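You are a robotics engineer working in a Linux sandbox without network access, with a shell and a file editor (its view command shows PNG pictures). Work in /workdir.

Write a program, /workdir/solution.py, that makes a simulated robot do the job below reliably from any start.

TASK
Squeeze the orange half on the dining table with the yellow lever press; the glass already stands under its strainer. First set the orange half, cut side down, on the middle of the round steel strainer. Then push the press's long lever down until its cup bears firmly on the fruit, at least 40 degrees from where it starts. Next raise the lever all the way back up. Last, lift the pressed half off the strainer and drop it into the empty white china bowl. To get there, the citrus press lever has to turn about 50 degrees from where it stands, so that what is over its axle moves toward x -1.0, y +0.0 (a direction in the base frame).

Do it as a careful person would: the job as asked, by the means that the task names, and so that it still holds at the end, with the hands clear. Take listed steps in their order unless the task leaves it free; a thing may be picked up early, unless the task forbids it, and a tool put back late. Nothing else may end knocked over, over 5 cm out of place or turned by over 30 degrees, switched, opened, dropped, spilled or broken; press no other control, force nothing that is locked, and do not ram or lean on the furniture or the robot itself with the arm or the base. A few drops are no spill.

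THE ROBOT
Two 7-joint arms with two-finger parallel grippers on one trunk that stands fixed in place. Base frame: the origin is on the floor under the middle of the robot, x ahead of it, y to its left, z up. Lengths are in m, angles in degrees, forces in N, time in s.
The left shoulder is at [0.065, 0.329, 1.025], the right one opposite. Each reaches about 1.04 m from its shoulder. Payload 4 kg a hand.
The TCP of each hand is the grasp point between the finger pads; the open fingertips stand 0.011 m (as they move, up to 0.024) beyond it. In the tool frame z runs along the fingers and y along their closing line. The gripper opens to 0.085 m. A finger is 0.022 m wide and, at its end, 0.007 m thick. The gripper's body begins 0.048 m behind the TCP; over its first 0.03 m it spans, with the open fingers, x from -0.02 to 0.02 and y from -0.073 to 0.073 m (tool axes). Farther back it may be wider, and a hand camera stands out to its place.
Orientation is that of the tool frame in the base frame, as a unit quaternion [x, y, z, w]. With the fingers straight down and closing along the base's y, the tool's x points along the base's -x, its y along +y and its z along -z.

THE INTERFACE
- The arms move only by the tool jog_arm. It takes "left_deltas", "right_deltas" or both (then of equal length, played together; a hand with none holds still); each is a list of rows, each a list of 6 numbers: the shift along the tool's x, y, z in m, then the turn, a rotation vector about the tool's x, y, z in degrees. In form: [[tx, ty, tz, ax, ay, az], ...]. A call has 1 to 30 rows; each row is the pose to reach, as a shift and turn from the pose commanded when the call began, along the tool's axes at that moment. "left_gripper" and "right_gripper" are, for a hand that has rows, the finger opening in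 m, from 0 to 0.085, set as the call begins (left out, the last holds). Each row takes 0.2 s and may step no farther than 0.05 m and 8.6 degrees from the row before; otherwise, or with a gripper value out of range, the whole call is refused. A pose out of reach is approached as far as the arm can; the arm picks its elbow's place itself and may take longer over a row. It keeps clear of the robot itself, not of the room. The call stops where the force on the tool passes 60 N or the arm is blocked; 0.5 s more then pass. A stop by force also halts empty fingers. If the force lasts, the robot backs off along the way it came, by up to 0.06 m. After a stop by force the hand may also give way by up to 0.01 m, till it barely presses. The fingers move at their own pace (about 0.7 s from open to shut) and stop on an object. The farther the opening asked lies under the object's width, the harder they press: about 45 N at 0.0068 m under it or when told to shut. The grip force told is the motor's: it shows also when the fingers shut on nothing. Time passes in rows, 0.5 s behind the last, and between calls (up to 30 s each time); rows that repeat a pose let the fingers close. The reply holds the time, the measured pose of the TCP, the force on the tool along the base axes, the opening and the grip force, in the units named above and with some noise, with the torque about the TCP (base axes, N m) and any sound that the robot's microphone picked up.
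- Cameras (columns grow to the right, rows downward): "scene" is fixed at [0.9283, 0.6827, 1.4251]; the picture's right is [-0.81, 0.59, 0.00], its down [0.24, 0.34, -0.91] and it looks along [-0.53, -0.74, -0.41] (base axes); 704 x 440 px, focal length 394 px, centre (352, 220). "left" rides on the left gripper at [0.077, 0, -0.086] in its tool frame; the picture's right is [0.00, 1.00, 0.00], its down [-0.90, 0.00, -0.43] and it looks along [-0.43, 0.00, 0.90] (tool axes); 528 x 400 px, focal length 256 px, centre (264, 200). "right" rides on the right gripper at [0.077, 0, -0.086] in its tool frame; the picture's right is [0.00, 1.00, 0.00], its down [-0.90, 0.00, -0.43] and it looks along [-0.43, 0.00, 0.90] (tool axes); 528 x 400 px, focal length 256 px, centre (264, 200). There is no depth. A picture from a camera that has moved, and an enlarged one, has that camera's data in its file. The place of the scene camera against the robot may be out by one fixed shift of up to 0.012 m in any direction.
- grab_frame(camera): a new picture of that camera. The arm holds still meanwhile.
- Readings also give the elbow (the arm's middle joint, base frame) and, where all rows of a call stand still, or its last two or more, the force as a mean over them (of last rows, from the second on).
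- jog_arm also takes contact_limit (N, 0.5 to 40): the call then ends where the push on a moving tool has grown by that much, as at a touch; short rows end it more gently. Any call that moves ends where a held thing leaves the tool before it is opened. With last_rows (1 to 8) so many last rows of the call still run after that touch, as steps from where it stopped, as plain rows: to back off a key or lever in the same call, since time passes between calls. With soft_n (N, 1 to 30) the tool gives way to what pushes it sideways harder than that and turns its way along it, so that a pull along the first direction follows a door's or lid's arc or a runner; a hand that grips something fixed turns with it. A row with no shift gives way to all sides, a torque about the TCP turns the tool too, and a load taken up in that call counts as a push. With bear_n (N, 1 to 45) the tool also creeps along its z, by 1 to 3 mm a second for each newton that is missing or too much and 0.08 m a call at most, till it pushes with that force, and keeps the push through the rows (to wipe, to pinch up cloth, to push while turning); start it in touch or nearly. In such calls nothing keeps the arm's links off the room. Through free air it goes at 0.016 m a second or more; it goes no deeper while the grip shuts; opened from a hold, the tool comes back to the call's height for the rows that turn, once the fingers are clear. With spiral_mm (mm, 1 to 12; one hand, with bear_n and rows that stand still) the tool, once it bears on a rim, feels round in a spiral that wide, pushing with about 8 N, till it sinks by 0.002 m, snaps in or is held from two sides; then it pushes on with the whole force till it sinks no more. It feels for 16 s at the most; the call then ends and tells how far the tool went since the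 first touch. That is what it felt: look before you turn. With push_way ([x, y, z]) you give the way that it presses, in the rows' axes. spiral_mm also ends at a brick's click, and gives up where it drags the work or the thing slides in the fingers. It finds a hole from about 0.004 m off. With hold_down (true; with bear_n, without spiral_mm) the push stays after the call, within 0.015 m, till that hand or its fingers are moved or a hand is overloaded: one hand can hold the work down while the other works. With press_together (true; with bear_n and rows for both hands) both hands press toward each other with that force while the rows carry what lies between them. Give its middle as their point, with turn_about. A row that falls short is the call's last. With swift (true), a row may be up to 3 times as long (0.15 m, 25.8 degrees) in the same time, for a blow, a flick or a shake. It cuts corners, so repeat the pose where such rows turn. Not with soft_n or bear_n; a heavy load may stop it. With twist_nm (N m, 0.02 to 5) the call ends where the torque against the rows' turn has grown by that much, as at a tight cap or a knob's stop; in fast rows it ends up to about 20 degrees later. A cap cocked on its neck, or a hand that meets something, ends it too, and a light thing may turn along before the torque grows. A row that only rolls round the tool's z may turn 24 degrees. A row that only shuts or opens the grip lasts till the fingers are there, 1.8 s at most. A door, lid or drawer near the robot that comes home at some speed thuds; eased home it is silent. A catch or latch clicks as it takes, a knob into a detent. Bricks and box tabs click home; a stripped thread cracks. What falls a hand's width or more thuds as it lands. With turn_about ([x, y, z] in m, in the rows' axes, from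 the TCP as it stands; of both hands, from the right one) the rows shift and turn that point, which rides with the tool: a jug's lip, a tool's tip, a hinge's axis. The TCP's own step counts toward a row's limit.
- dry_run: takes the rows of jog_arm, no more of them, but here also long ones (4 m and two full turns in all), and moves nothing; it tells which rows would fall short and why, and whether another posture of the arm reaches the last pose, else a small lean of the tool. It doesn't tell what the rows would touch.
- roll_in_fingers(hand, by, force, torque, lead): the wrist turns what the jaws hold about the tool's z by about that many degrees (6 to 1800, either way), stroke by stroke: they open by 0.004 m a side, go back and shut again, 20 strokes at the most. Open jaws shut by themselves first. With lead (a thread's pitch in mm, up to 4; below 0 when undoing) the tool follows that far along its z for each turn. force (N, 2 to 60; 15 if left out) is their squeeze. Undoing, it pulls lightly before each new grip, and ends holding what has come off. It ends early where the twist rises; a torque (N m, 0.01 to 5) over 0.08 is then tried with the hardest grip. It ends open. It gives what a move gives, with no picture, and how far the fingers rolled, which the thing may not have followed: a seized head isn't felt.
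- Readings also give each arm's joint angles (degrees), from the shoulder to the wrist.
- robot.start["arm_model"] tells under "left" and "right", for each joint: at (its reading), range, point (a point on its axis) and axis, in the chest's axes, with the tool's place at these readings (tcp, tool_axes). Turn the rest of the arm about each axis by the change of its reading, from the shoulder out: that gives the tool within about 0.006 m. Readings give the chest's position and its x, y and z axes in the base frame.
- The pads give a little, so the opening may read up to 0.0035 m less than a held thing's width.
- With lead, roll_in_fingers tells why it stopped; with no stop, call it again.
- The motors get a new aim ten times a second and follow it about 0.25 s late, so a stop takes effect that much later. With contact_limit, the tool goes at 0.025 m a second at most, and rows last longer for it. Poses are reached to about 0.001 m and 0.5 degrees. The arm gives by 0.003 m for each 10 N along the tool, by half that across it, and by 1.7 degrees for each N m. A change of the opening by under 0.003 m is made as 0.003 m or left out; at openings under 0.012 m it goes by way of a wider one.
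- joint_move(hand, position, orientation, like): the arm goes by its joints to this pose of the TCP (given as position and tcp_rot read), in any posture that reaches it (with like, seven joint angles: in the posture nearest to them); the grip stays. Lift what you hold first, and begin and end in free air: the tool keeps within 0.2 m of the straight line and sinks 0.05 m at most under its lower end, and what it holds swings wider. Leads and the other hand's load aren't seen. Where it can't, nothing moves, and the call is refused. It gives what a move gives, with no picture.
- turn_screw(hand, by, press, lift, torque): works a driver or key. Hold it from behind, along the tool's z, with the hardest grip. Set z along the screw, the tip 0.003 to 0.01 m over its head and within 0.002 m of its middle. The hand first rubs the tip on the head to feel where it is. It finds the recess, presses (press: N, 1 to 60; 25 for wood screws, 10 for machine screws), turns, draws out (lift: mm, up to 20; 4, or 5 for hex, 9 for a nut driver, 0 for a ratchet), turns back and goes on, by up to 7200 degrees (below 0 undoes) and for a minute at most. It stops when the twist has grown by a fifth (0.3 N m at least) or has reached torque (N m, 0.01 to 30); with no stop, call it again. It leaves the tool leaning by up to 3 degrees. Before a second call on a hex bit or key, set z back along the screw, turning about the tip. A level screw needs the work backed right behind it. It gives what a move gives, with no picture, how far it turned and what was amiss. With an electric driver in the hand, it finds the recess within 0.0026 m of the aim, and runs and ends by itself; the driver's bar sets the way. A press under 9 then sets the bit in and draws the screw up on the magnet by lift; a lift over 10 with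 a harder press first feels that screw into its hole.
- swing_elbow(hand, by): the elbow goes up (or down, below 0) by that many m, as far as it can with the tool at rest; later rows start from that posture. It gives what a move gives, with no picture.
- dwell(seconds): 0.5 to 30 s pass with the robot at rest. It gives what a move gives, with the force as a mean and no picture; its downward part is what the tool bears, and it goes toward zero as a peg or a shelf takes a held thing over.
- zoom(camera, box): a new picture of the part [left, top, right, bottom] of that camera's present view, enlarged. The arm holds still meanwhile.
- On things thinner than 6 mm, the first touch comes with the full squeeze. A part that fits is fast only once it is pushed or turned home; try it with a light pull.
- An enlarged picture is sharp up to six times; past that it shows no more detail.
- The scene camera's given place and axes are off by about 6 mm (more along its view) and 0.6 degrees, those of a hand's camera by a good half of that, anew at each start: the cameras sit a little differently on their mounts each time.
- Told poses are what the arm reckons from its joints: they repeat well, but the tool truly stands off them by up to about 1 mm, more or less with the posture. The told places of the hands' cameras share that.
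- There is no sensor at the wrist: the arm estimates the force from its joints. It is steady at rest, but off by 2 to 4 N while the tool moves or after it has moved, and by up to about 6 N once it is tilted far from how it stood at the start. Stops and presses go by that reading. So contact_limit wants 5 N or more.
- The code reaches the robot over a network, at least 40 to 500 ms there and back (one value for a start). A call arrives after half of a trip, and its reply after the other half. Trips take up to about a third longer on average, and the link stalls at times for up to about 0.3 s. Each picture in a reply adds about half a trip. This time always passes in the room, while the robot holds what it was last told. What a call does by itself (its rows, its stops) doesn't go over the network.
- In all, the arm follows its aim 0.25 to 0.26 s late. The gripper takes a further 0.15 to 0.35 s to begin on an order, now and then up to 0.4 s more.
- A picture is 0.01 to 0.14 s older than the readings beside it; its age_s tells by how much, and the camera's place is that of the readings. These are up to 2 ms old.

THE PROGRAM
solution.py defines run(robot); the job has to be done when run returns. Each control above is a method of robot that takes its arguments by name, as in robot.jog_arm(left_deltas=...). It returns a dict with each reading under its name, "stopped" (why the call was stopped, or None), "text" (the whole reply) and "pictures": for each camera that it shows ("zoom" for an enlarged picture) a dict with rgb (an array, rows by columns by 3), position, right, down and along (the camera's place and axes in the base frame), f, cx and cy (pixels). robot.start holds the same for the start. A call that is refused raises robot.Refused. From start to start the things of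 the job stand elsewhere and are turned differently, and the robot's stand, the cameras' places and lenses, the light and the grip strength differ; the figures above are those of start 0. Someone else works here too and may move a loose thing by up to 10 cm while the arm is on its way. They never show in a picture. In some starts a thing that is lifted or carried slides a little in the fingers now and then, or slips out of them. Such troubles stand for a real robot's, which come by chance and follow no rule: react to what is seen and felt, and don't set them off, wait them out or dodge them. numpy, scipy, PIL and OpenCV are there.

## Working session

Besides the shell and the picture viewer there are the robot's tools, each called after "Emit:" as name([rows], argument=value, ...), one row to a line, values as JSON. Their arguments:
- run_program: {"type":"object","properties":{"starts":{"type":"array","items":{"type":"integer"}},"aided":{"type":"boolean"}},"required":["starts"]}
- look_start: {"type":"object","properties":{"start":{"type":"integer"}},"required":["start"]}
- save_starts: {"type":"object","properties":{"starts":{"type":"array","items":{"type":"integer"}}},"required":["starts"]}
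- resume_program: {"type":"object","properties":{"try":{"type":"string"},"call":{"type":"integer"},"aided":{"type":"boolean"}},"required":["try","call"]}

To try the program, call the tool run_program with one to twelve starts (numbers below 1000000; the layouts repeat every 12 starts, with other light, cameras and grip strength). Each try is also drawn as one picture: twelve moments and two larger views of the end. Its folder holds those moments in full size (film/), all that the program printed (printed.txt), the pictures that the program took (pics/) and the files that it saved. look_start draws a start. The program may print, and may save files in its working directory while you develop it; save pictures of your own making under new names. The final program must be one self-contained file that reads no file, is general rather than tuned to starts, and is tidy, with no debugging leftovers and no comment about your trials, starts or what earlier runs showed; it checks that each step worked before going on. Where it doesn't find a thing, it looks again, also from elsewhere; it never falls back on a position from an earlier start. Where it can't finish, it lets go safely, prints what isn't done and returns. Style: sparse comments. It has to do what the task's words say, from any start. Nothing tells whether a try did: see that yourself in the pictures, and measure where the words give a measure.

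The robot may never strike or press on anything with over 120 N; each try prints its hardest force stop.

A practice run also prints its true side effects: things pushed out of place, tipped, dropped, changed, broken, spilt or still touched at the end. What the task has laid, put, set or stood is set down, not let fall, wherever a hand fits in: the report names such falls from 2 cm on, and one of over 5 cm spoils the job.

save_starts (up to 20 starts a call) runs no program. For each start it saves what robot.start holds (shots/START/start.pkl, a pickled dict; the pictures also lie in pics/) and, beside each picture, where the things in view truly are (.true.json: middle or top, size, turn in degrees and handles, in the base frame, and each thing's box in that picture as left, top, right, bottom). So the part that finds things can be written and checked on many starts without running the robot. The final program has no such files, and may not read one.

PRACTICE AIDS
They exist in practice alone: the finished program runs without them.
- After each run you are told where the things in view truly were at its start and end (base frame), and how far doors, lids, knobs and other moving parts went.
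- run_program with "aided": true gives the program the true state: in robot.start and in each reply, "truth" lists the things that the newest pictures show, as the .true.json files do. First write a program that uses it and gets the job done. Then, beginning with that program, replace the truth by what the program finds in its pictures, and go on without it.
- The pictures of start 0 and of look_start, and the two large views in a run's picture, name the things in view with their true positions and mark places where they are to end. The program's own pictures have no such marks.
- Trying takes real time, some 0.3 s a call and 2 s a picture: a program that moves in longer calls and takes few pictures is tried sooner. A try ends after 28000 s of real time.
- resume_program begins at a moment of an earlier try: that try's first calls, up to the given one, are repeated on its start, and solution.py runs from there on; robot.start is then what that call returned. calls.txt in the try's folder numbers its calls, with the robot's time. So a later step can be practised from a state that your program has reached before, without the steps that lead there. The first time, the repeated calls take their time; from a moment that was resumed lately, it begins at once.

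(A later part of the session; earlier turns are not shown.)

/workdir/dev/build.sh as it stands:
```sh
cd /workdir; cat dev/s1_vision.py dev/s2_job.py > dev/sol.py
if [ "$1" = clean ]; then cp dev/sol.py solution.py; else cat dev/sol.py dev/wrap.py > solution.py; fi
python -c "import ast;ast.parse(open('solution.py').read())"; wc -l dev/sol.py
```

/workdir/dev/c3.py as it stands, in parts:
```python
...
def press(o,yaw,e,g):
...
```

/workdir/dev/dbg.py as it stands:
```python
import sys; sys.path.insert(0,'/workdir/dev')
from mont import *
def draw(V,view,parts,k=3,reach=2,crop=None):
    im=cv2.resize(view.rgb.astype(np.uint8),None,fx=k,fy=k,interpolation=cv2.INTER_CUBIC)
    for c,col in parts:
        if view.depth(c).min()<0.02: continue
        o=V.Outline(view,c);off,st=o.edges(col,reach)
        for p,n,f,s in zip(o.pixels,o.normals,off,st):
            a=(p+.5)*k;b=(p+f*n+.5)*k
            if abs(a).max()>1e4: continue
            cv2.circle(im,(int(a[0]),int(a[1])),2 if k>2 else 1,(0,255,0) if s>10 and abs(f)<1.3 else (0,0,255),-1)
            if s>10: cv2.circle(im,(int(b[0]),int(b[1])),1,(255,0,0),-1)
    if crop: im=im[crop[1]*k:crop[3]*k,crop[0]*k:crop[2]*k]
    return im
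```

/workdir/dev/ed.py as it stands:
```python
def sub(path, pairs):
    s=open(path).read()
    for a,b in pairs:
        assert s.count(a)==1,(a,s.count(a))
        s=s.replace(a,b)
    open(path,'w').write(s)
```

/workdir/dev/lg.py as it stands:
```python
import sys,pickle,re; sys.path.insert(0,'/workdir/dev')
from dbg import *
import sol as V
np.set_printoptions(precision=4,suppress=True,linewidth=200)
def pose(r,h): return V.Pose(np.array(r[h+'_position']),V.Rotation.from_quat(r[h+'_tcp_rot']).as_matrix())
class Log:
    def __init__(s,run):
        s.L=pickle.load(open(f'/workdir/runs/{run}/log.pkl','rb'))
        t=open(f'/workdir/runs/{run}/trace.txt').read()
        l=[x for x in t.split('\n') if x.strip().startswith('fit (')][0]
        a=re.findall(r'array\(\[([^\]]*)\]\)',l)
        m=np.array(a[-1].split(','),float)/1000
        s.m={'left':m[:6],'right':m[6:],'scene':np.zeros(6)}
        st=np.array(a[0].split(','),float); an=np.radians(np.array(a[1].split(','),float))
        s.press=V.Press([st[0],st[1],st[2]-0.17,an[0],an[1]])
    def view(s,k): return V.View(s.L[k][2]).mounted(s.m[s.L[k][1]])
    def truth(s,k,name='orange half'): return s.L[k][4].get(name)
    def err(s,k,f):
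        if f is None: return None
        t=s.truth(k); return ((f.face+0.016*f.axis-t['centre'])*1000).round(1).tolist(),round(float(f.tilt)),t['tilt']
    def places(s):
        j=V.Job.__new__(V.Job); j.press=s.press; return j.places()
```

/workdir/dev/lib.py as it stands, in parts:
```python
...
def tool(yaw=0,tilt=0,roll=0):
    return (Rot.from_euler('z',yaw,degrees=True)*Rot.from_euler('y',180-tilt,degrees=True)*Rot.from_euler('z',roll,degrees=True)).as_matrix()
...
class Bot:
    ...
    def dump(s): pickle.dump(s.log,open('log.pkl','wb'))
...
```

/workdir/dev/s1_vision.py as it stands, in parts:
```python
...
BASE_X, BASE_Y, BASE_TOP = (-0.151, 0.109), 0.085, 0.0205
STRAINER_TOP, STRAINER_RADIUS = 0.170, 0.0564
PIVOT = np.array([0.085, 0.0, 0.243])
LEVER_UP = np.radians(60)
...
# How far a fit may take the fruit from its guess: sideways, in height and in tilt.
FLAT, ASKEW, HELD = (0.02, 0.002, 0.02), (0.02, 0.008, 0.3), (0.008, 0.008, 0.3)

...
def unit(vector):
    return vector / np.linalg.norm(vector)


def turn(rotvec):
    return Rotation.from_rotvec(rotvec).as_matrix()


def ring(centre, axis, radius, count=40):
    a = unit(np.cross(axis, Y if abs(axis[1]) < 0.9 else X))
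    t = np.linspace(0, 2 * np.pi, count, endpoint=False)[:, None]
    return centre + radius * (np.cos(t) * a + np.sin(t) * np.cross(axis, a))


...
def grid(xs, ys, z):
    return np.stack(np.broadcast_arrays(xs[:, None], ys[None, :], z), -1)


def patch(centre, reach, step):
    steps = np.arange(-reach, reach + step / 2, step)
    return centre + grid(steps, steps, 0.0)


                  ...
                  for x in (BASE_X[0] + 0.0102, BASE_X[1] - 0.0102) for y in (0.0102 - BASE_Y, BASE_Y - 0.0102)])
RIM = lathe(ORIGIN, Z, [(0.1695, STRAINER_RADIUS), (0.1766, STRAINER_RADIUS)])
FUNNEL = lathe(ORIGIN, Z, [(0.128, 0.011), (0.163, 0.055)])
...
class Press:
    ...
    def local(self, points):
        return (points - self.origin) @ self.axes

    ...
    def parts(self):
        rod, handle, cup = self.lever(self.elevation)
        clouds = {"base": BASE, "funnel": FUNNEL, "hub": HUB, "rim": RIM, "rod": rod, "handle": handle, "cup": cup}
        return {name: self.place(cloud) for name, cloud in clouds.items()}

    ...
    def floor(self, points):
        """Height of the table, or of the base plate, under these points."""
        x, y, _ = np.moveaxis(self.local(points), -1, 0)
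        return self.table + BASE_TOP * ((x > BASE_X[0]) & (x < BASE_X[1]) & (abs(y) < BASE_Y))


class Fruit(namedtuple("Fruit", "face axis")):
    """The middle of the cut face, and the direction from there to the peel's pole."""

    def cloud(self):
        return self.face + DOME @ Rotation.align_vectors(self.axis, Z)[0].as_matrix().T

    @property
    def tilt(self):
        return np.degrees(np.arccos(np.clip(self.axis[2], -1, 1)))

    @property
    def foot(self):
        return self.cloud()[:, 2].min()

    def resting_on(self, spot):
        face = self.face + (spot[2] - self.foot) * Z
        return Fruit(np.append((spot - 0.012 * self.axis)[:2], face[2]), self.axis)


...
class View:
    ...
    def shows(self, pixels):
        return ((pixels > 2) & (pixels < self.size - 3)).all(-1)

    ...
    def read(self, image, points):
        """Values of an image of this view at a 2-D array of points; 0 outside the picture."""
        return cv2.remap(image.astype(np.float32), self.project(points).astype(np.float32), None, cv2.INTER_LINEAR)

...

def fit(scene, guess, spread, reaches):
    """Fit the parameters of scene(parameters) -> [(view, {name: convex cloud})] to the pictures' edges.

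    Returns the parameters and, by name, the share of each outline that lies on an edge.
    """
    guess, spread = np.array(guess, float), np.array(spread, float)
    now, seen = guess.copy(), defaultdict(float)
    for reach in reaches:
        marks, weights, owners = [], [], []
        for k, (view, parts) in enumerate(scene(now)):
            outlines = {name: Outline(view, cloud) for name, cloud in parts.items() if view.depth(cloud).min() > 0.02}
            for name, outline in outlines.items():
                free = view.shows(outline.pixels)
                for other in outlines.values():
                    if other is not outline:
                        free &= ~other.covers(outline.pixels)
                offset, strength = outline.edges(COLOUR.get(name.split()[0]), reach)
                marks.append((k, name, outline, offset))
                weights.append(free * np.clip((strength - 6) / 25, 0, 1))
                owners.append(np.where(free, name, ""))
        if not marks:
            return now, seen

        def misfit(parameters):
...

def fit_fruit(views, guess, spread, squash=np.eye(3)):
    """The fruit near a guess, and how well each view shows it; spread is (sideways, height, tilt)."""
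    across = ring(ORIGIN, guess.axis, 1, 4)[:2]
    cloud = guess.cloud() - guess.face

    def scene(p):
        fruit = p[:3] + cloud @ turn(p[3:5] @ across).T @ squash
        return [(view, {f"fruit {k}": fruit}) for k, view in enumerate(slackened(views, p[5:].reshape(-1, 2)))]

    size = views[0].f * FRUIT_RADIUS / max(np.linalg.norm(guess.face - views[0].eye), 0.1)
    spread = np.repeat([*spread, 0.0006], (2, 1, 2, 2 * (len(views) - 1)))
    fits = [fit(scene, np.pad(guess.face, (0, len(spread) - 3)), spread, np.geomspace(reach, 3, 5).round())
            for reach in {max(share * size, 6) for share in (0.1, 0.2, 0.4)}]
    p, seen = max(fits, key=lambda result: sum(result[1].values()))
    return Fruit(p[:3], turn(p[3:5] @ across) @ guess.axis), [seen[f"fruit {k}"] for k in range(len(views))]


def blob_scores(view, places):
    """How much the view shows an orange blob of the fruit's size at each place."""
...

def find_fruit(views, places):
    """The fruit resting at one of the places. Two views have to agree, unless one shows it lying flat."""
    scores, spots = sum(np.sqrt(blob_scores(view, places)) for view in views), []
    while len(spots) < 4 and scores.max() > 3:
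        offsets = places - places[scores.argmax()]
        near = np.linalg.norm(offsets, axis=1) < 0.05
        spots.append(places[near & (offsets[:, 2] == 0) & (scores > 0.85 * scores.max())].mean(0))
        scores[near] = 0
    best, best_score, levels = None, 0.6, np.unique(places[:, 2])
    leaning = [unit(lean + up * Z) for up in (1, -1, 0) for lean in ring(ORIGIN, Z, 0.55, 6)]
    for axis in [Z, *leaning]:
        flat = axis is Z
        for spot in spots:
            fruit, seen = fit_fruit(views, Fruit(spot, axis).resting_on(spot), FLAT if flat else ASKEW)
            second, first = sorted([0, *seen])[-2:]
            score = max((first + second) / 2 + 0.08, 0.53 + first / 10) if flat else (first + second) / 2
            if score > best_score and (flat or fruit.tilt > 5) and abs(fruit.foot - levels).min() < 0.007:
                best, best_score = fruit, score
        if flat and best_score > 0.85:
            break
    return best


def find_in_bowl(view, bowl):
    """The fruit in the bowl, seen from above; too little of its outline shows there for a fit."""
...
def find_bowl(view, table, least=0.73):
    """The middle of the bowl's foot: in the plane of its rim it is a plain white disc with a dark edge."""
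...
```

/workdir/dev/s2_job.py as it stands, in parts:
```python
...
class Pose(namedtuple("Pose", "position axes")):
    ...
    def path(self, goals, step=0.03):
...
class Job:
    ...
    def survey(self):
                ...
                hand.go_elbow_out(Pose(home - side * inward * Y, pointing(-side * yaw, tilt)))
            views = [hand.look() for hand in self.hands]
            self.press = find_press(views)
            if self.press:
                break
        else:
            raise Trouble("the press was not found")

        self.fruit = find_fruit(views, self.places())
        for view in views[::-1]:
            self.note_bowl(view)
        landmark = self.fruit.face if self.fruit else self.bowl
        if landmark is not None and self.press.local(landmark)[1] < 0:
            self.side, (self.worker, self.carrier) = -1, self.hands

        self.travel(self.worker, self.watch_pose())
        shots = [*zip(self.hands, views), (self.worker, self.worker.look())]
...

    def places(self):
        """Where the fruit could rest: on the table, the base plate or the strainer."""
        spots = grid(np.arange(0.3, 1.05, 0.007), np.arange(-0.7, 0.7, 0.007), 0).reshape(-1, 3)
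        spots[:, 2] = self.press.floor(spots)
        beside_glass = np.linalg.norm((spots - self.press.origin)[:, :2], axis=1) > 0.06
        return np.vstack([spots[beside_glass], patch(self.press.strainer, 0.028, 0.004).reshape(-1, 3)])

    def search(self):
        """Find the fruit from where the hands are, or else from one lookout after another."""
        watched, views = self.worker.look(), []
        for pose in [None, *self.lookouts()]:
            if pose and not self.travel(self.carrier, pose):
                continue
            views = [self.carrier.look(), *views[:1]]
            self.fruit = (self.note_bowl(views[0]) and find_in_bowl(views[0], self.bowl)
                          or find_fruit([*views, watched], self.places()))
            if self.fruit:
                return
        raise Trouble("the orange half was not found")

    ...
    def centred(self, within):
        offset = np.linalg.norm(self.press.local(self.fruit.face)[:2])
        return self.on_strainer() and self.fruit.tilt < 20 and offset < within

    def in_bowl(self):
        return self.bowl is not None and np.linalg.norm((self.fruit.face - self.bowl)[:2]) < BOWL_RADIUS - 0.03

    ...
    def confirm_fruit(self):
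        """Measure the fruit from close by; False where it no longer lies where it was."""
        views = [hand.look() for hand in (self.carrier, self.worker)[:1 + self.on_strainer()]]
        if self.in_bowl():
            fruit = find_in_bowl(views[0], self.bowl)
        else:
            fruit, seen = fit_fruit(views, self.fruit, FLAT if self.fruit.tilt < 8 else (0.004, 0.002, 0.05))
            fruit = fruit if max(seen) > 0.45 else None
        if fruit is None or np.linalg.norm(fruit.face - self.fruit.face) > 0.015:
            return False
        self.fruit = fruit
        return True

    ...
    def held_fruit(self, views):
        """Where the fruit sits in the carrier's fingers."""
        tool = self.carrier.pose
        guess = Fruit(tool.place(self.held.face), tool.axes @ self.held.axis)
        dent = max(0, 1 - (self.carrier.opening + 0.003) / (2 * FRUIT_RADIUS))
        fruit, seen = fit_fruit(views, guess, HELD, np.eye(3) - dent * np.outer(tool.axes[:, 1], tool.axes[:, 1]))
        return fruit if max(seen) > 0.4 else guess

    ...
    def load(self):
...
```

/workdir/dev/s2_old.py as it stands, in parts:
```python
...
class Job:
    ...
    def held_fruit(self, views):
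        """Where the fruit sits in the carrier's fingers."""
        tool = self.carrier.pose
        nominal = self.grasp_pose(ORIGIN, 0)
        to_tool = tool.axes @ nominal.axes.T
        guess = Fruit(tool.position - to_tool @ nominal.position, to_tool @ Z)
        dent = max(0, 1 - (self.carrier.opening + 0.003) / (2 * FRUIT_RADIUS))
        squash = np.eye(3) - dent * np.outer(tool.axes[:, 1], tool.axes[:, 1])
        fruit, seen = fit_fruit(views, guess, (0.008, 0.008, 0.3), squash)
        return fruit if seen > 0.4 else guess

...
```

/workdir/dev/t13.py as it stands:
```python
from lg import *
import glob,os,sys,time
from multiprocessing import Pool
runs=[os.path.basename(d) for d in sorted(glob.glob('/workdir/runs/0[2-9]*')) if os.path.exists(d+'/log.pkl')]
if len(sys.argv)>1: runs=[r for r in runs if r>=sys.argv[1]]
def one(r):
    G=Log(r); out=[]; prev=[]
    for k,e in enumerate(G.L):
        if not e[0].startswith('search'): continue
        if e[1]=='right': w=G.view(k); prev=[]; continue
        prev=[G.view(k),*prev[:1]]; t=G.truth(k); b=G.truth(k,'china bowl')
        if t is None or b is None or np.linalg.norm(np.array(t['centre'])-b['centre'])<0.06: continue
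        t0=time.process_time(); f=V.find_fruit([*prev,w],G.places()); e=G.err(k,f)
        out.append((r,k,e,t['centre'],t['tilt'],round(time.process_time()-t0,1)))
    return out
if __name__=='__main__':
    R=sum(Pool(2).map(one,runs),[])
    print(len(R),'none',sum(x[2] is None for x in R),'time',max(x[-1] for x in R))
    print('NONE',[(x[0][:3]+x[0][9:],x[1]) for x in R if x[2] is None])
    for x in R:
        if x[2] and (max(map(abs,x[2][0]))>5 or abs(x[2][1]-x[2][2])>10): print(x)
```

View /workdir/v/a.png

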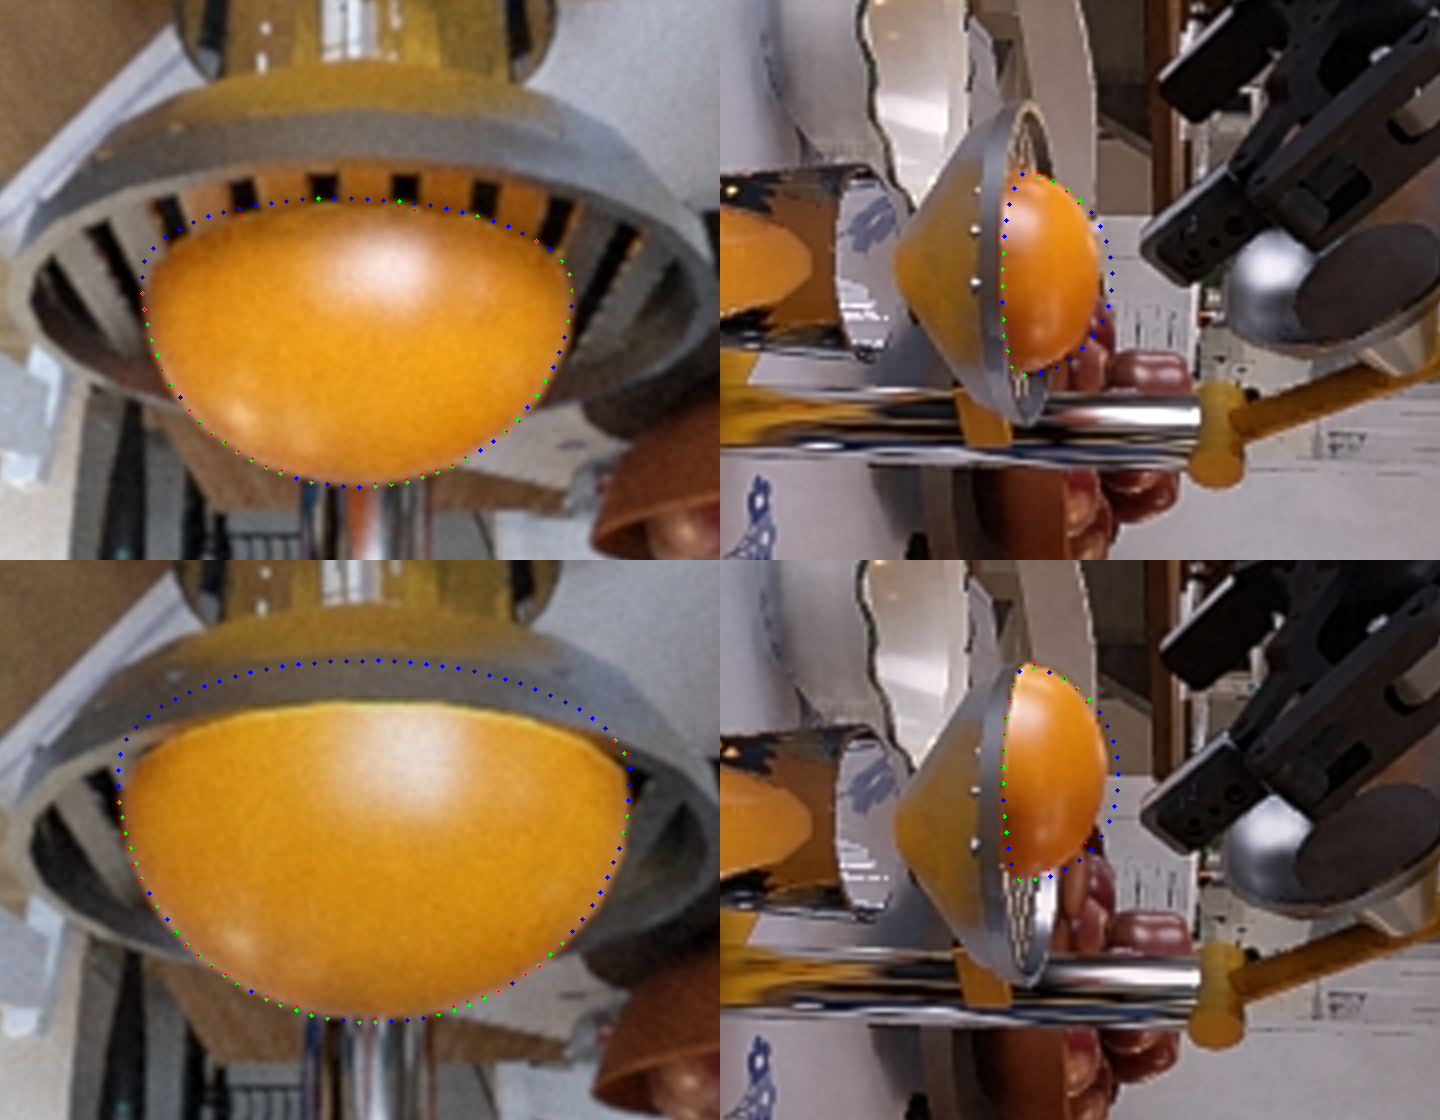

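```bash
cd /workdir/dev && cp s1_vision.py s1_v34.py && cp s2_job.py s2_v34.py && cp sol.py sol34.py && python - <<'E'
from ed import sub
sub('s1_vision.py',[
("STRAINER_TOP, STRAINER_RADIUS = 0.170, 0.0564\n","STRAINER_TOP, STRAINER_RADIUS, RIM_TOP = 0.170, 0.0564, 0.1766\n"),
("(0.1766, STRAINER_RADIUS)])","(RIM_TOP, STRAINER_RADIUS)])"),
("""        return self.table + BASE_TOP * ((x > BASE_X[0]) & (x < BASE_X[1]) & (abs(y) < BASE_Y))
""","""        return self.table + BASE_TOP * ((x > BASE_X[0]) & (x < BASE_X[1]) & (abs(y) < BASE_Y))

    def resting_places(self):
        \"\"\"Where the fruit could lie: on the table, the base plate or the strainer.\"\"\"
        spots = grid(np.arange(0.3, 1.05, 0.007), np.arange(-0.7, 0.7, 0.007), 0).reshape(-1, 3)
        spots[:, 2] = self.floor(spots)
        beside_glass = level_distance(spots - self.origin) > 0.06
        return np.vstack([spots[beside_glass], patch(self.strainer, 0.028, 0.004).reshape(-1, 3)])

    def behind_rim(self, eye, points):
        \"\"\"Which of the points lie in the strainer, hidden from the eye by its rim.\"\"\"
        eye, points = self.local(eye), self.local(points)
        depth = RIM_TOP + 0.002 - points[:, 2]
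        exits = points + (eye - points) * (depth / np.maximum(eye[2] - points[:, 2], 1e-3))[:, None]
        inside = (depth > 0) & (depth < 0.02) & (level_distance(points) < STRAINER_RADIUS + 0.005)
        return inside & (level_distance(exits) > STRAINER_RADIUS - 0.004)
"""),
("""def turn(rotvec):""","""def level_distance(offsets):
    return np.linalg.norm(offsets[..., :2], axis=-1)


def turn(rotvec):"""),
("def fit(scene, guess, spread, reaches):","def fit(scene, guess, spread, reaches, hidden=None):"),
("""                free = view.shows(outline.pixels)
""","""                free = view.shows(outline.pixels)
                if hidden:
                    free &= ~hidden(view.eye, outline.points(parts[name]))
"""),
("def fit_fruit(views, guess, spread, squash=np.eye(3)):","def fit_fruit(views, press, guess, spread, squash=np.eye(3)):"),
("""    fits = [fit(scene, np.pad(guess.face, (0, len(spread) - 3)), spread, np.geomspace(reach, 3, 5).round())
""","""    start = np.pad(guess.face, (0, len(spread) - 3))
    fits = [fit(scene, start, spread, np.geomspace(reach, 3, 5).round(), press.behind_rim)
"""),
("""def find_fruit(views, places):
    \"\"\"The fruit resting at one of the places. Two views have to agree, unless one shows it lying flat.\"\"\"
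""","""def find_fruit(views, press):
    \"\"\"The fruit lying on or around the press. Two views have to agree, unless one shows it lying flat.\"\"\"
    places = press.resting_places()
"""),
("fit_fruit(views, Fruit(spot, axis)","fit_fruit(views, press, Fruit(spot, axis)"),
])
sub('s2_job.py',[
("find_fruit(views, self.places())","find_fruit(views, self.press)"),
("find_fruit([*views, watched], self.places())","find_fruit([*views, watched], self.press)"),
('''    def places(self):
        """Where the fruit could rest: on the table, the base plate or the strainer."""
        spots = grid(np.arange(0.3, 1.05, 0.007), np.arange(-0.7, 0.7, 0.007), 0).reshape(-1, 3)
        spots[:, 2] = self.press.floor(spots)
        beside_glass = np.linalg.norm((spots - self.press.origin)[:, :2], axis=1) > 0.06
        return np.vstack([spots[beside_glass], patch(self.press.strainer, 0.028, 0.004).reshape(-1, 3)])

''',''),
("""        offset = np.linalg.norm(self.press.local(self.fruit.face)[:2])
""","""        offset = level_distance(self.fruit.face - self.press.strainer)
"""),
("np.linalg.norm((self.fruit.face - self.bowl)[:2])","level_distance(self.fruit.face - self.bowl)"),
("""            fruit, seen = fit_fruit(views, self.fruit, FLAT if self.fruit.tilt < 8 else (0.004, 0.002, 0.05))
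""","""            fruit, seen = fit_fruit(views, self.press, self.fruit, FLAT if self.fruit.tilt < 8 else KNOWN)
"""),
("""        fruit, seen = fit_fruit(views, guess, HELD, np.eye(3) - dent * np.outer(tool.axes[:, 1], tool.axes[:, 1]))
""","""        squash = np.eye(3) - dent * np.outer(tool.axes[:, 1], tool.axes[:, 1])
        fruit, seen = fit_fruit(views, self.press, guess, HELD, squash)
"""),
])
sub('s1_vision.py',[("FLAT, ASKEW, HELD = (0.02, 0.002, 0.02), (0.02, 0.008, 0.3), (0.008, 0.008, 0.3)","FLAT, ASKEW, HELD, KNOWN = (0.02, 0.002, 0.02), (0.02, 0.008, 0.3), (0.008, 0.008, 0.3), (0.004, 0.002, 0.05)")])
sub('t13.py',[("G.places()","G.press")])
E
sh build.sh
cat > t17.py <<'E'
# on-strainer fits: old vs new
from lg import *
import sol34 as O, glob, os
from multiprocessing import Pool
runs=[os.path.basename(d) for d in sorted(glob.glob('/workdir/runs/0[2-9]*')) if os.path.exists(d+'/log.pkl')]
def one(r):
    G=Log(r); out=[]
    L=open(f'/workdir/runs/{r}/trace.txt').read().split('\n'); last=None
    for i,l in enumerate(L):
        if 'find_fruit (' in l: last=np.array(re.findall(r'array\(\[([^\]]*)\]\)',l)[0].split(','),float)
        if 'right confirm_fruit' in l:
            k=int(l.split()[2]); views=[G.view(k-1),G.view(k)]
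            a,sa=O.fit_fruit(views,O.Fruit(last,V.Z),O.FLAT); b,sb=V.fit_fruit(views,G.press,V.Fruit(last,V.Z),V.FLAT)
            t=G.truth(k); ref=np.array(t['centre'])-0.016*V.Z if t else G.press.strainer
            out.append(f"{r:12s} {'T' if t else ' '} old {((a.face-ref)*1000).round(1)!s:20s} {np.round(sa,2)!s:12s} new {((b.face-ref)*1000).round(1)!s:20s} {np.round(sb,2)}")
    return out
if __name__=='__main__':
    print('\n'.join(sum(Pool(2).map(one,runs),[])))
E
python t17.py
```

```text
1143 dev/sol.py
020_start13  T old [ 0.4  0.2 -0.5]     [0.56 0.84]  new [ 1.  -0.  -0.7]     [0.64 0.88]
020_start22  T old [-1.2 -0.5 -0.2]     [0.59 0.74]  new [-0.8 -0.2 -0.4]     [0.53 0.71]
020_start7   T old [ 0.  -0.1 -0.8]     [0.62 0.75]  new [ 0.5 -0.1 -1.1]     [0.55 0.71]
022_start0   T old [ 0.4 -0.1 -1.8]     [0.66 0.88]  new [ 0.8 -0.3 -1.9]     [0.66 0.89]
023_start1   T old [ 0.4 -0.4  0. ]     [0.71 0.65]  new [ 0.6 -0.5 -0.1]     [0.67 0.76]
023_start2   T old [ 0.2 -0.5 -0.8]     [0.59 0.74]  new [ 0.8  0.2 -1. ]     [0.51 0.89]
023_start2   T old [-1.1 -1.1  1.4]     [0.44 0.67]  new [-2.2  0.1 -0.2]     [0.57 0.68]
023_start3   T old [3.  1.3 0.3]        [0.72 0.65]  new [3.7 1.3 0.2]        [0.74 0.53]
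023_start3   T old [3.3 1.2 0.4]        [0.7  0.48]  new [2.5 1.1 0.6]        [0.65 0.47]
023_start3   T old [-5.9  1.1  1.8]     [0.56 0.41]  new [2.7 1.3 0.6]        [0.75 0.63]
026_start24    old [ 2.5  1.7 -0.5]     [0.51 0.68]  new [ 2.7  1.7 -0.7]     [0.58 0.67]
026_start25    old [ 2.6  1.7 -4.6]     [0.6  0.39]  new [ 2.9  1.7 -4.7]     [0.61 0.71]
026_start25    old [-11.9   3.2  -5. ]  [0.63 0.25]  new [-12.3   3.1  -4.8]  [0.76 0.44]
026_start26    old [ 2.4 -0.5 -1.3]     [0.55 0.81]  new [ 2.7 -0.5 -1.5]     [0.59 0.78]
026_start27    old [ 2.8  0.7 -1.3]     [0.61 0.74]  new [ 3.2  0.8 -1.5]     [0.61 0.71]
026_start28    old [ 0.4 -0.  -0.3]     [0.61 0.77]  new [ 1.3  0.2 -0.6]     [0.57 0.83]
026_start29    old [ 2.1  0.6 -3.7]     [0.65 0.47]  new [ 2.3  0.6 -3.6]     [0.63 0.82]
026_start30    old [ 4.4 -1.9 -0.7]     [0.69 0.59]  new [ 4.6 -1.8 -0.9]     [0.66 0.63]
026_start31    old [ 1.8 -0.3 -1.6]     [0.66 0.97]  new [ 2.  -0.1 -1.9]     [0.71 0.76]
026_start32    old [ 0.8 -0.3 -2.2]     [0.64 0.75]  new [ 1.6 -0.5 -2.5]     [0.68 0.88]
026_start33    old [ 0.9 -0.6 -1.8]     [0.53 0.74]  new [ 2.1 -0.7 -2.1]     [0.43 0.65]
026_start33    old [-32.2   2.7   6.4]  [0.36 0.55]  new [-37.7  -0.4   3.7]  [0.22 0.54]
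026_start34    old [-0.3 -1.5 -1. ]     [0.75 0.75]  new [-0.2 -1.4 -0.9]     [0.71 0.84]
026_start35    old [9.8 2.8 0. ]        [0.72 0.71]  new [9.7 2.9 0.1]        [0.69 0.84]
026_start35    old [ 0.3  0.5 -1.4]     [0.61 0.74]  new [ 1.2  0.7 -1.8]     [0.64 0.76]
027_start30  T old [ 1.2  0.6 -0.2]     [0.7  0.69]  new [ 1.1  0.8 -0.1]     [0.74 0.74]
028_start36    old [ 0.3  0.  -1.6]     [0.56 0.78]  new [ 1.   0.2 -1.7]     [0.58 0.78]
028_start37    old [ 2.7  1.2 -2.5]     [0.68 0.71]  new [ 3.1  1.2 -2.7]     [0.66 0.71]
028_start38    old [ 0.   0.4 -1.7]     [0.56 0.74]  new [ 1.1  0.2 -2.1]     [0.57 0.94]
028_start39    old [ 1.3  0.3 -1.7]     [0.55 0.84]  new [ 1.5  0.3 -1.6]     [0.54 0.94]
028_start40    old [-0.5  0.  -2.1]     [0.51 0.88]  new [-0.   0.5 -2.1]     [0.54 0.78]
028_start41    old [-0.6 -1.3 -1.4]     [0.59 0.69]  new [-0.1 -1.4 -1.7]     [0.76 0.78]
028_start42    old [ 2.5 -0.  -2.7]     [0.67 0.65]  new [ 2.4  0.1 -2.6]     [0.69 0.71]
028_start43    old [ 2.3 -0.5 -2.1]     [0.76 0.94]  new [ 2.2 -0.4 -2.3]     [0.65 0.88]
028_start44    old [ 0.1  1.5 -3.7]     [0.58 0.71]  new [ 0.   1.5 -3.5]     [0.63 0.76]
028_start45    old [-0.1 -0.5 -0.1]     [0.51 0.88]  new [-0.5 -0.4 -0.2]     [0.47 0.84]
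028_start46    old [ 1.6 -0.6 -2.4]     [0.69 0.77]  new [ 2.8 -0.6 -2.7]     [0.76 0.82]
028_start47    old [ 0.4  0.3 -2.1]     [0.68 0.62]  new [ 0.8  0.3 -2.3]     [0.67 0.78]
029_start0   T old [-0.6  0.7 -0.4]     [0.66 0.75]  new [ 0.3  0.8 -0.4]     [0.54 0.94]
029_start1   T old [0.2 0.  0.1]        [0.61 0.88]  new [ 0.5 -0.   0.1]     [0.71 0.84]
029_start2   T old [ 1.  -0.1 -1. ]     [0.59 0.68]  new [ 1.6  0.  -1.1]     [0.49 0.82]
029_start3   T old [3.  1.8 0.3]        [0.65 0.75]  new [2.3 1.7 0.4]        [0.74 0.79]
029_start4   T old [0.2 0.7 0.2]        [0.59 0.78]  new [0.8 0.6 0.1]        [0.64 0.83]
029_start5   T old [ 0.2 -0.4 -0.3]     [0.57 0.78]  new [ 1.  -0.4 -0.9]     [0.51 0.78]
030_start11  T old [-1.5  0.6 -1.5]     [0.49 0.78]  new [-1.4  0.2 -1.4]     [0.51 0.84]
030_start2   T old [ 1.1 -0.  -0.7]     [0.5  0.72]  new [ 1.7  0.4 -1. ]     [0.54 0.76]
030_start3   T old [3.4 1.7 0.3]        [0.71 0.58]  new [3.7 1.8 0.2]        [0.65 0.53]
030_start8   T old [ 1.  -0.2 -1.5]     [0.63 0.75]  new [ 1.1 -0.1 -1.5]     [0.53 0.89]
031_start0   T old [-0.4 -0.  -0.5]     [0.65 0.78]  new [-0.   0.1 -0.4]     [0.59 0.78]
031_start3   T old [2.3 1.7 0.6]        [0.65 0.52]  new [2.6 1.7 0.5]        [0.67 0.42]
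031_start8   T old [ 0.6 -0.3 -1.3]     [0.66 0.72]  new [ 1.  -0.1 -1.3]     [0.58 0.84]
032_start10  T old [ 0.5 -0.1 -0.3]     [0.56 0.81]  new [ 1.4 -0.1 -0.8]     [0.59 0.59]
032_start3   T old [2.5 1.9 0.4]        [0.68 0.68]  new [1.8 1.9 0.5]        [0.61 0.75]
032_start3   T old [1.5 1.9 0.2]        [0.74 0.7 ]  new [-1.8  1.5  0.3]     [0.72 0.63]
032_start9   T old [ 0.4 -0.5  0.4]     [0.6  0.84]  new [ 1.1 -0.3  0.4]     [0.68 0.88]
033_start48    old [-2.1 -0.8 -2. ]     [0.67 0.75]  new [-0.9 -0.7 -2.3]     [0.73 0.56]
033_start49    old [ 1.   1.  -1.7]     [0.65 0.68]  new [ 1.6  0.9 -2. ]     [0.62 0.76]
033_start50    old [ 1.8 -0.1 -1.7]     [0.55 0.77]  new [ 2.1  0.3 -1.7]     [0.64 0.89]
033_start51    old [ 1.5  0.8 -1.6]     [0.58 0.69]  new [ 2.1  0.8 -1.7]     [0.62 0.94]
033_start52    old [ 0.4 -0.1 -1.5]     [0.61 0.68]  new [ 0.5  0.1 -1.5]     [0.64 0.82]
033_start54    old [ 2.6  0.8 -2.7]     [0.58 0.81]  new [ 2.8  0.7 -3. ]     [0.62 0.71]
033_start55    old [ 1.8 -0.1 -2.8]     [0.63 0.88]  new [ 2.2 -0.1 -2.8]     [0.53 0.88]
033_start56    old [ 1.2  0.2 -1.2]     [0.68 0.72]  new [ 1.6  0.  -1.2]     [0.6  0.74]
033_start57    old [ 1.5  0.4 -2.6]     [0.75 0.69]  new [ 2.5  0.3 -2.8]     [0.74 0.59]
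033_start58    old [ 1.1 -0.7 -1.2]     [0.58 0.74]  new [ 1.5 -0.9 -1.4]     [0.59 0.82]
033_start59    old [-7.3 -0.5  2.8]     [0.6  0.44]  new [-0.9 -0.3  2. ]     [0.59 0.32]
034_start3     old [ 3.7 -0.4  0.7]     [0.58 0.61]  new [ 3.7 -0.5  0.7]     [0.74 0.58]
034_start53    old [ 0.8 -3.  -4.1]     [0.7  0.66]  new [ 2.3 -3.1 -4. ]     [0.55 0.59]
034_start59    old [ 1.4 -0.9  2.2]     [0.41 0.45]  new [ 1.5 -0.5  2.1]     [0.44 0.45]
034_start59    old [-22.2   2.9   5. ]  [0.57 0.55]  new [-23.    3.9   5.1]  [0.64 0.55]
```

```bash
cd /workdir/dev && cat > t18.py <<'E'
# true and false scores of find_fruit in all searches
from lg import *
import glob,os,sys,time,inspect
from multiprocessing import Pool
runs=[os.path.basename(d) for d in sorted(glob.glob('/workdir/runs/0[2-9]*')) if os.path.exists(d+'/log.pkl')]
def cands(views,press):
    places=press.resting_places()
    scores, spots = sum(np.sqrt(V.blob_scores(view, places)) for view in views), []
    while len(spots) < 4 and scores.max() > 3:
        offsets = places - places[scores.argmax()]
        near = np.linalg.norm(offsets, axis=1) < 0.05
        spots.append((places[near & (offsets[:, 2] == 0) & (scores > 0.85 * scores.max())].mean(0),scores.max()))
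        scores[near] = 0
    levels=np.unique(places[:,2]); Z=V.Z; out=[]
    leaning = [V.unit(lean + up * Z) for up in (1, -1, 0) for lean in V.ring(V.ORIGIN, Z, 0.55, 6)]
    for axis in [Z,*leaning]:
        flat=axis is Z
        for spot,bs in spots:
            f,seen=V.fit_fruit(views,press,V.Fruit(spot,axis).resting_on(spot),V.FLAT if flat else V.ASKEW)
            second, first = sorted([0, *seen])[-2:]
            score = max((first + second) / 2 + 0.08, 0.53 + first / 10) if flat else (first + second) / 2
            if (flat or f.tilt>5) and abs(f.foot-levels).min()<0.007: out.append((score,flat,f.face,f.tilt,seen,bs))
    return out
def one(r):
    G=Log(r); out=[]; prev=[]
    for k,e in enumerate(G.L):
        if not e[0].startswith('search'): continue
        if e[1]=='right': w=G.view(k); prev=[]; continue
        prev=[G.view(k),*prev[:1]]
        b=V.find_bowl(prev[0],G.press.table)
        if b is not None and V.find_in_bowl(prev[0],b): continue
        out.append((r,k,G.truth(k),cands([*prev,w],G.press)))
    return out
if __name__=='__main__':
    R=sum(Pool(2).map(one,runs),[]); pickle.dump(R,open('/tmp/cands.pkl','wb'))
E
time python t18.py
cat > t19.py <<'E'
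import pickle,numpy as np
np.set_printoptions(precision=3,suppress=True)
R=pickle.load(open('/tmp/cands.pkl','rb'))
T=[];F=[]
for r,k,t,c in R:
    if not c: print('empty',r,k); continue
    c=sorted(c,key=lambda x:-x[0]); ref=np.array(t['centre']) if t else c[0][2]
    pair=lambda x:np.mean(sorted(x[4])[-2:])
    tr=[x for x in c if np.linalg.norm(x[2]-ref)<0.04]; fa=[x for x in c if np.linalg.norm(x[2]-ref)>=0.04]
    if tr: x=tr[0]; T.append((round(x[0],2),r,k,x[1],x[2],round(x[3]),np.round(x[4],2),round(float(x[5]),1),t and t['tilt']))
    if fa: x=max(fa,key=pair); F.append((round(pair(x),2),r,k,x[1],x[2],round(x[3]),np.round(x[4],2),round(float(x[5]),1),bool(tr)))
print(len(T),len(F))
for x in sorted(T,key=lambda x:x[0])[:22]: print('T',*x)
for x in sorted(F,key=lambda x:-x[0])[:14]: print('F',*x)
E
python t19.py
```

```text
195 211
T 0.55 022_start0 35 True [ 0.564 -0.06   0.79 ] 0 [0.   0.15] 4.6 157
T 0.56 023_start3 44 True [ 0.557 -0.056  0.81 ] 0 [0.03 0.31] 6.5 157
T 0.58 026_start33 24 True [ 0.643 -0.118  0.964] 0 [0.2  0.32 0.5 ] 10.0 None
T 0.58 033_start59 19 True [ 0.677 -0.171  0.964] 0 [0.51 0.37] 8.6 None
T 0.58 034_start59 19 True [ 0.68  -0.17   0.963] 0 [0.5  0.32] 9.0 None
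T 0.6 023_start3 39 True [ 0.682 -0.069  0.96 ] 1 [0.67 0.37] 8.7 0
T 0.61 023_start3 35 True [ 0.683 -0.069  0.96 ] 1 [0.64 0.42] 8.8 0
T 0.61 026_start33 23 False [ 0.644 -0.118  0.964] 12 [0.45 0.77] 7.1 None
T 0.61 029_start0 8 True [0.49  0.046 0.79 ] 1 [0.83 0.  ] 6.0 0
T 0.61 029_start1 8 True [0.499 0.177 0.79 ] 0 [0.81 0.  ] 6.0 0
T 0.61 033_start59 12 True [ 0.677 -0.171  0.965] 0 [0.58 0.48] 9.7 None
T 0.62 029_start3 8 True [0.523 0.285 0.792] 1 [0.91 0.  ] 6.6 0
T 0.62 029_start4 8 True [0.509 0.109 0.79 ] 0 [0.87 0.  ] 7.0 0
T 0.62 029_start5 8 True [0.504 0.124 0.791] 0 [0.85 0.  ] 6.4 0
T 0.62 031_start3 19 False [ 0.682 -0.07   0.961] 12 [0.82 0.42] 8.7 0
T 0.62 032_start3 8 True [0.528 0.287 0.791] 2 [0.92 0.  ] 6.6 0
T 0.63 026_start25 23 True [ 0.666 -0.07   0.959] 0 [0.79 0.31] 6.5 None
T 0.63 034_start59 12 True [ 0.681 -0.171  0.965] 0 [0.71 0.38] 9.7 None
T 0.64 034_start3 12 True [ 0.683 -0.07   0.963] 0 [0.74 0.38] 9.8 None
T 0.65 030_start3 19 False [ 0.682 -0.069  0.961] 9 [0.78 0.53] 8.8 0
T 0.65 034_start3 19 True [ 0.682 -0.07   0.961] 0 [0.61 0.53] 8.7 None
T 0.66 026_start30 22 True [ 0.685 -0.072  0.958] 1 [0.64 0.53] 7.4 None
F 0.37 023_start1 23 False [ 0.695 -0.006  0.842] 166 [0.3  0.44 0.  ] 9.7 True
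F 0.37 023_start1 28 False [ 0.723 -0.007  0.845] 155 [0.33 0.41 0.  ] 9.9 True
F 0.37 029_start3 26 True [0.584 0.014 0.792] 0 [0.09 0.64] 6.2 True
F 0.37 032_start9 19 False [ 0.748 -0.044  0.821] 111 [0.36 0.37] 5.8 True
F 0.37 034_start59 25 False [ 0.728 -0.123  0.832] 81 [0.38 0.04 0.37] 11.6 True
F 0.36 023_start2 32 False [ 0.739 -0.007  0.843] 150 [0.26 0.45 0.12] 12.1 True
F 0.36 031_start3 33 False [ 0.729 -0.003  0.849] 148 [0.43 0.28] 8.2 False
F 0.35 023_start1 13 False [ 0.71  -0.015  0.825] 22 [0.32 0.38 0.  ] 9.8 True
F 0.35 031_start3 27 False [0.732 0.001 0.848] 150 [0.35 0.36] 8.4 True
F 0.35 031_start3 35 False [ 0.734 -0.     0.847] 149 [0.3  0.38 0.32] 12.1 False
F 0.34 023_start1 32 False [ 0.709 -0.011  0.842] 171 [0.3  0.38 0.04] 9.5 True
F 0.34 023_start1 54 False [ 0.738 -0.102  0.841] 158 [0.45 0.24 0.06] 7.4 False
F 0.34 023_start1 55 False [ 0.73  -0.005  0.848] 145 [0.26 0.43 0.12] 12.1 False
F 0.34 023_start4 18 False [ 0.733 -0.104  0.847] 146 [0.26 0.43 0.08] 10.0 False
real	3m53.782s
user	7m1.628s
sys	0m8.587s
```

```bash
cd /workdir/dev && cat > t20.py <<'E'
# slack in fit_fruit: on-strainer, held and table fits
from lg import *
import glob, os, inspect
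from multiprocessing import Pool
src=inspect.getsource(V.fit_fruit)
FF={}
for s in (0.0006,0.0012,0.002):
    g=dict(V.__dict__); exec(src.replace('0.0006',str(s)),g); FF[s]=g['fit_fruit']
runs=[os.path.basename(d) for d in sorted(glob.glob('/workdir/runs/0[2-9]*')) if os.path.exists(d+'/log.pkl')]
def one(r):
    G=Log(r); out=[]
    L=open(f'/workdir/runs/{r}/trace.txt').read().split('\n'); last=None; pics=[]
    for i,l in enumerate(L):
        if ' pic ' in l: pics.append(int(l.split()[2]))
        ks=None
        if 'find_fruit (' in l:
            last=np.array(re.findall(r'array\(\[([^\]]*)\]\)',l)[0].split(','),float)
            if last[2]>0.93 and G.L[pics[-2]][1]=='right': ks=[pics[-1],pics[-2]]; kind='search'
        if 'right confirm_fruit' in l: ks=pics[-2:]; kind='confirm'
        if ks:
            views=[G.view(k) for k in ks]; t=G.truth(ks[0]); ref=np.array(t['centre'])-0.016*V.Z if t else None
            for s,ff in FF.items():
                b,sb=ff(views,G.press,V.Fruit(np.append(last[:2],G.press.strainer[2]),V.Z),V.FLAT)
                out.append((r,kind,s,None if ref is None else (b.face-ref)*1000,sb,b.face))
    return out
if __name__=='__main__':
    R=sum(Pool(2).map(one,runs),[])
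    for kind in ('search','confirm'):
        for s in FF:
            Q=[x for x in R if x[1]==kind and x[2]==s]; E=np.array([x[3] for x in Q if x[3] is not None]); S=np.array([x[4] for x in Q])
            print(kind,s,len(Q),'rms',np.sqrt((E**2).mean(0)).round(1),'max',abs(E).max(0).round(1),'mean seen',S.mean(0).round(2),'worst pair',np.sort(S.mean(1))[:6].round(2))
    for x in R:
        if x[0].endswith('59'): print(x[0],x[1],x[2],np.round(x[4],2),x[5])
E
python t20.py; grep -E "fit_mount|fit \(|fit_press" /workdir/runs/034_start59/trace.txt | sed 's/array//g; s/  */ /g' | cut -c1-330
```

```text
search 0.0006 128 rms [1.5 1.  1.1] max [4.  2.4 2.7] mean seen [0.79 0.75] worst pair [0.46 0.49 0.51 0.52 0.53 0.56]
search 0.0012 128 rms [1.6 1.  1.1] max [3.4 2.3 2.7] mean seen [0.79 0.81] worst pair [0.55 0.6  0.64 0.64 0.65 0.67]
search 0.002 128 rms [1.8 0.9 1.1] max [4.7 2.3 2.7] mean seen [0.81 0.83] worst pair [0.63 0.65 0.65 0.68 0.7  0.7 ]
confirm 0.0006 70 rms [1.8 0.9 0.8] max [3.9 1.9 1.9] mean seen [0.61 0.73] worst pair [0.41 0.41 0.44 0.45 0.52 0.53]
confirm 0.0012 70 rms [2.1 0.9 0.8] max [4.1 1.9 2.2] mean seen [0.62 0.79] worst pair [0.41 0.56 0.57 0.57 0.62 0.62]
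confirm 0.002 70 rms [2.5 0.9 0.8] max [4.9 1.9 2.3] mean seen [0.63 0.8 ] worst pair [0.39 0.56 0.58 0.61 0.62 0.63]
033_start59 search 0.0006 [0.56 0.5 ] [ 0.6778 -0.1707  0.9647]
033_start59 search 0.0012 [0.6  0.75] [ 0.6778 -0.171   0.9648]
033_start59 search 0.002 [0.67 0.81] [ 0.6777 -0.171   0.9649]
033_start59 search 0.0006 [0.59 0.32] [ 0.6766 -0.1705  0.9633]
033_start59 search 0.0012 [0.51 0.58] [ 0.6768 -0.1709  0.9634]
033_start59 search 0.002 [0.63 0.8 ] [ 0.6758 -0.1707  0.9637]
033_start59 confirm 0.0006 [0.51 0.37] [ 0.6761 -0.1704  0.9632]
033_start59 confirm 0.0012 [0.39 0.84] [ 0.6761 -0.1708  0.9632]
033_start59 confirm 0.002 [0.49 0.95] [ 0.6741 -0.1705  0.9636]
034_start59 search 0.0006 [0.67 0.36] [ 0.6815 -0.1709  0.9648]
034_start59 search 0.0012 [0.63 0.86] [ 0.6814 -0.1709  0.9646]
034_start59 search 0.002 [0.8  0.86] [ 0.6813 -0.171   0.9649]
034_start59 search 0.0006 [0.49 0.53] [ 0.6805 -0.1701  0.9629]
034_start59 search 0.0012 [0.5  0.79] [ 0.6808 -0.1702  0.9629]
034_start59 search 0.002 [0.64 0.84] [ 0.678  -0.1709  0.9636]
034_start59 confirm 0.0006 [0.4  0.42] [ 0.6817 -0.1703  0.963 ]
034_start59 confirm 0.0012 [0.46 0.68] [ 0.6799 -0.1705  0.9632]
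034_start59 confirm 0.002 [0.49 0.85] [ 0.6836 -0.1704  0.9626]
034_start59 confirm 0.0006 [0.52 0.7 ] [ 0.6567 -0.1672  0.9654]
034_start59 confirm 0.0012 [0.7  0.86] [ 0.6572 -0.1667  0.9659]
034_start59 confirm 0.002 [0.61 0.81] [ 0.6574 -0.1668  0.9659]
 fit_mount [ 2.9 -0.3 2.1 0.7 1.1 0.8] 0.15s
 fit_mount [-4. -1.1 -1.2 1.1 0.1 2. ] 0.14s
 fit ((([ 0.68 , -0.17 , 0.961]), ([ 0. , 59.3]), 'err', None, None), ([ 2.7, -0.2, 2. , 1.9, 1.5, -2.3, -3.2, -0.8, -1.4, 4.4, -3.6, 9.1]), {'strip a': 0.88, 'strip b': 0.84, 'base': 0.76, 'funnel': 0.36, 'hub': 0.35, 'rim': 0.79, 'rod': 0.43, 'handle': 0.91, 'cup': 0.55}) 0.14s
 fit_press ((([ 0.682, -0.171, 0.964]), ([ 0.1, 59.2]), 'err', None, None), {'base': 0.69, 'funnel': 0.38, 'hub': 0.31, 'rim': 0.35, 'rod': 0.81, 'handle': 0.85, 'cup': 0.46}) 0.12s
 fit_press ((([ 0.679, -0.17 , 0.962]), ([ 0.2, 59.1]), 'err', None, None), {'base': 0.55, 'funnel': 0.39, 'hub': 0.36, 'rim': 0.41, 'rod': 0.82, 'handle': 0.81, 'cup': 0.66}) 0.12s
 fit_press ((([ 0.677, -0.171, 0.961]), ([ 0.1, 59.3]), 'err', None, None), {'base': 0.08, 'funnel': 0.0, 'hub': 1.0, 'rim': 0.71, 'rod': 0.93, 'handle': 0.73, 'cup': 0.55}) 0.04s
 fit_press ((([ 0.679, -0.17 , 0.962]), ([ 0.3, 59.6]), 'err', None, None), {'base': 0.61, 'funnel': 0.45, 'hub': 0.35, 'rim': 0.33, 'rod': 0.76, 'handle': 0.87, 'cup': 0.7}) 0.12s
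```

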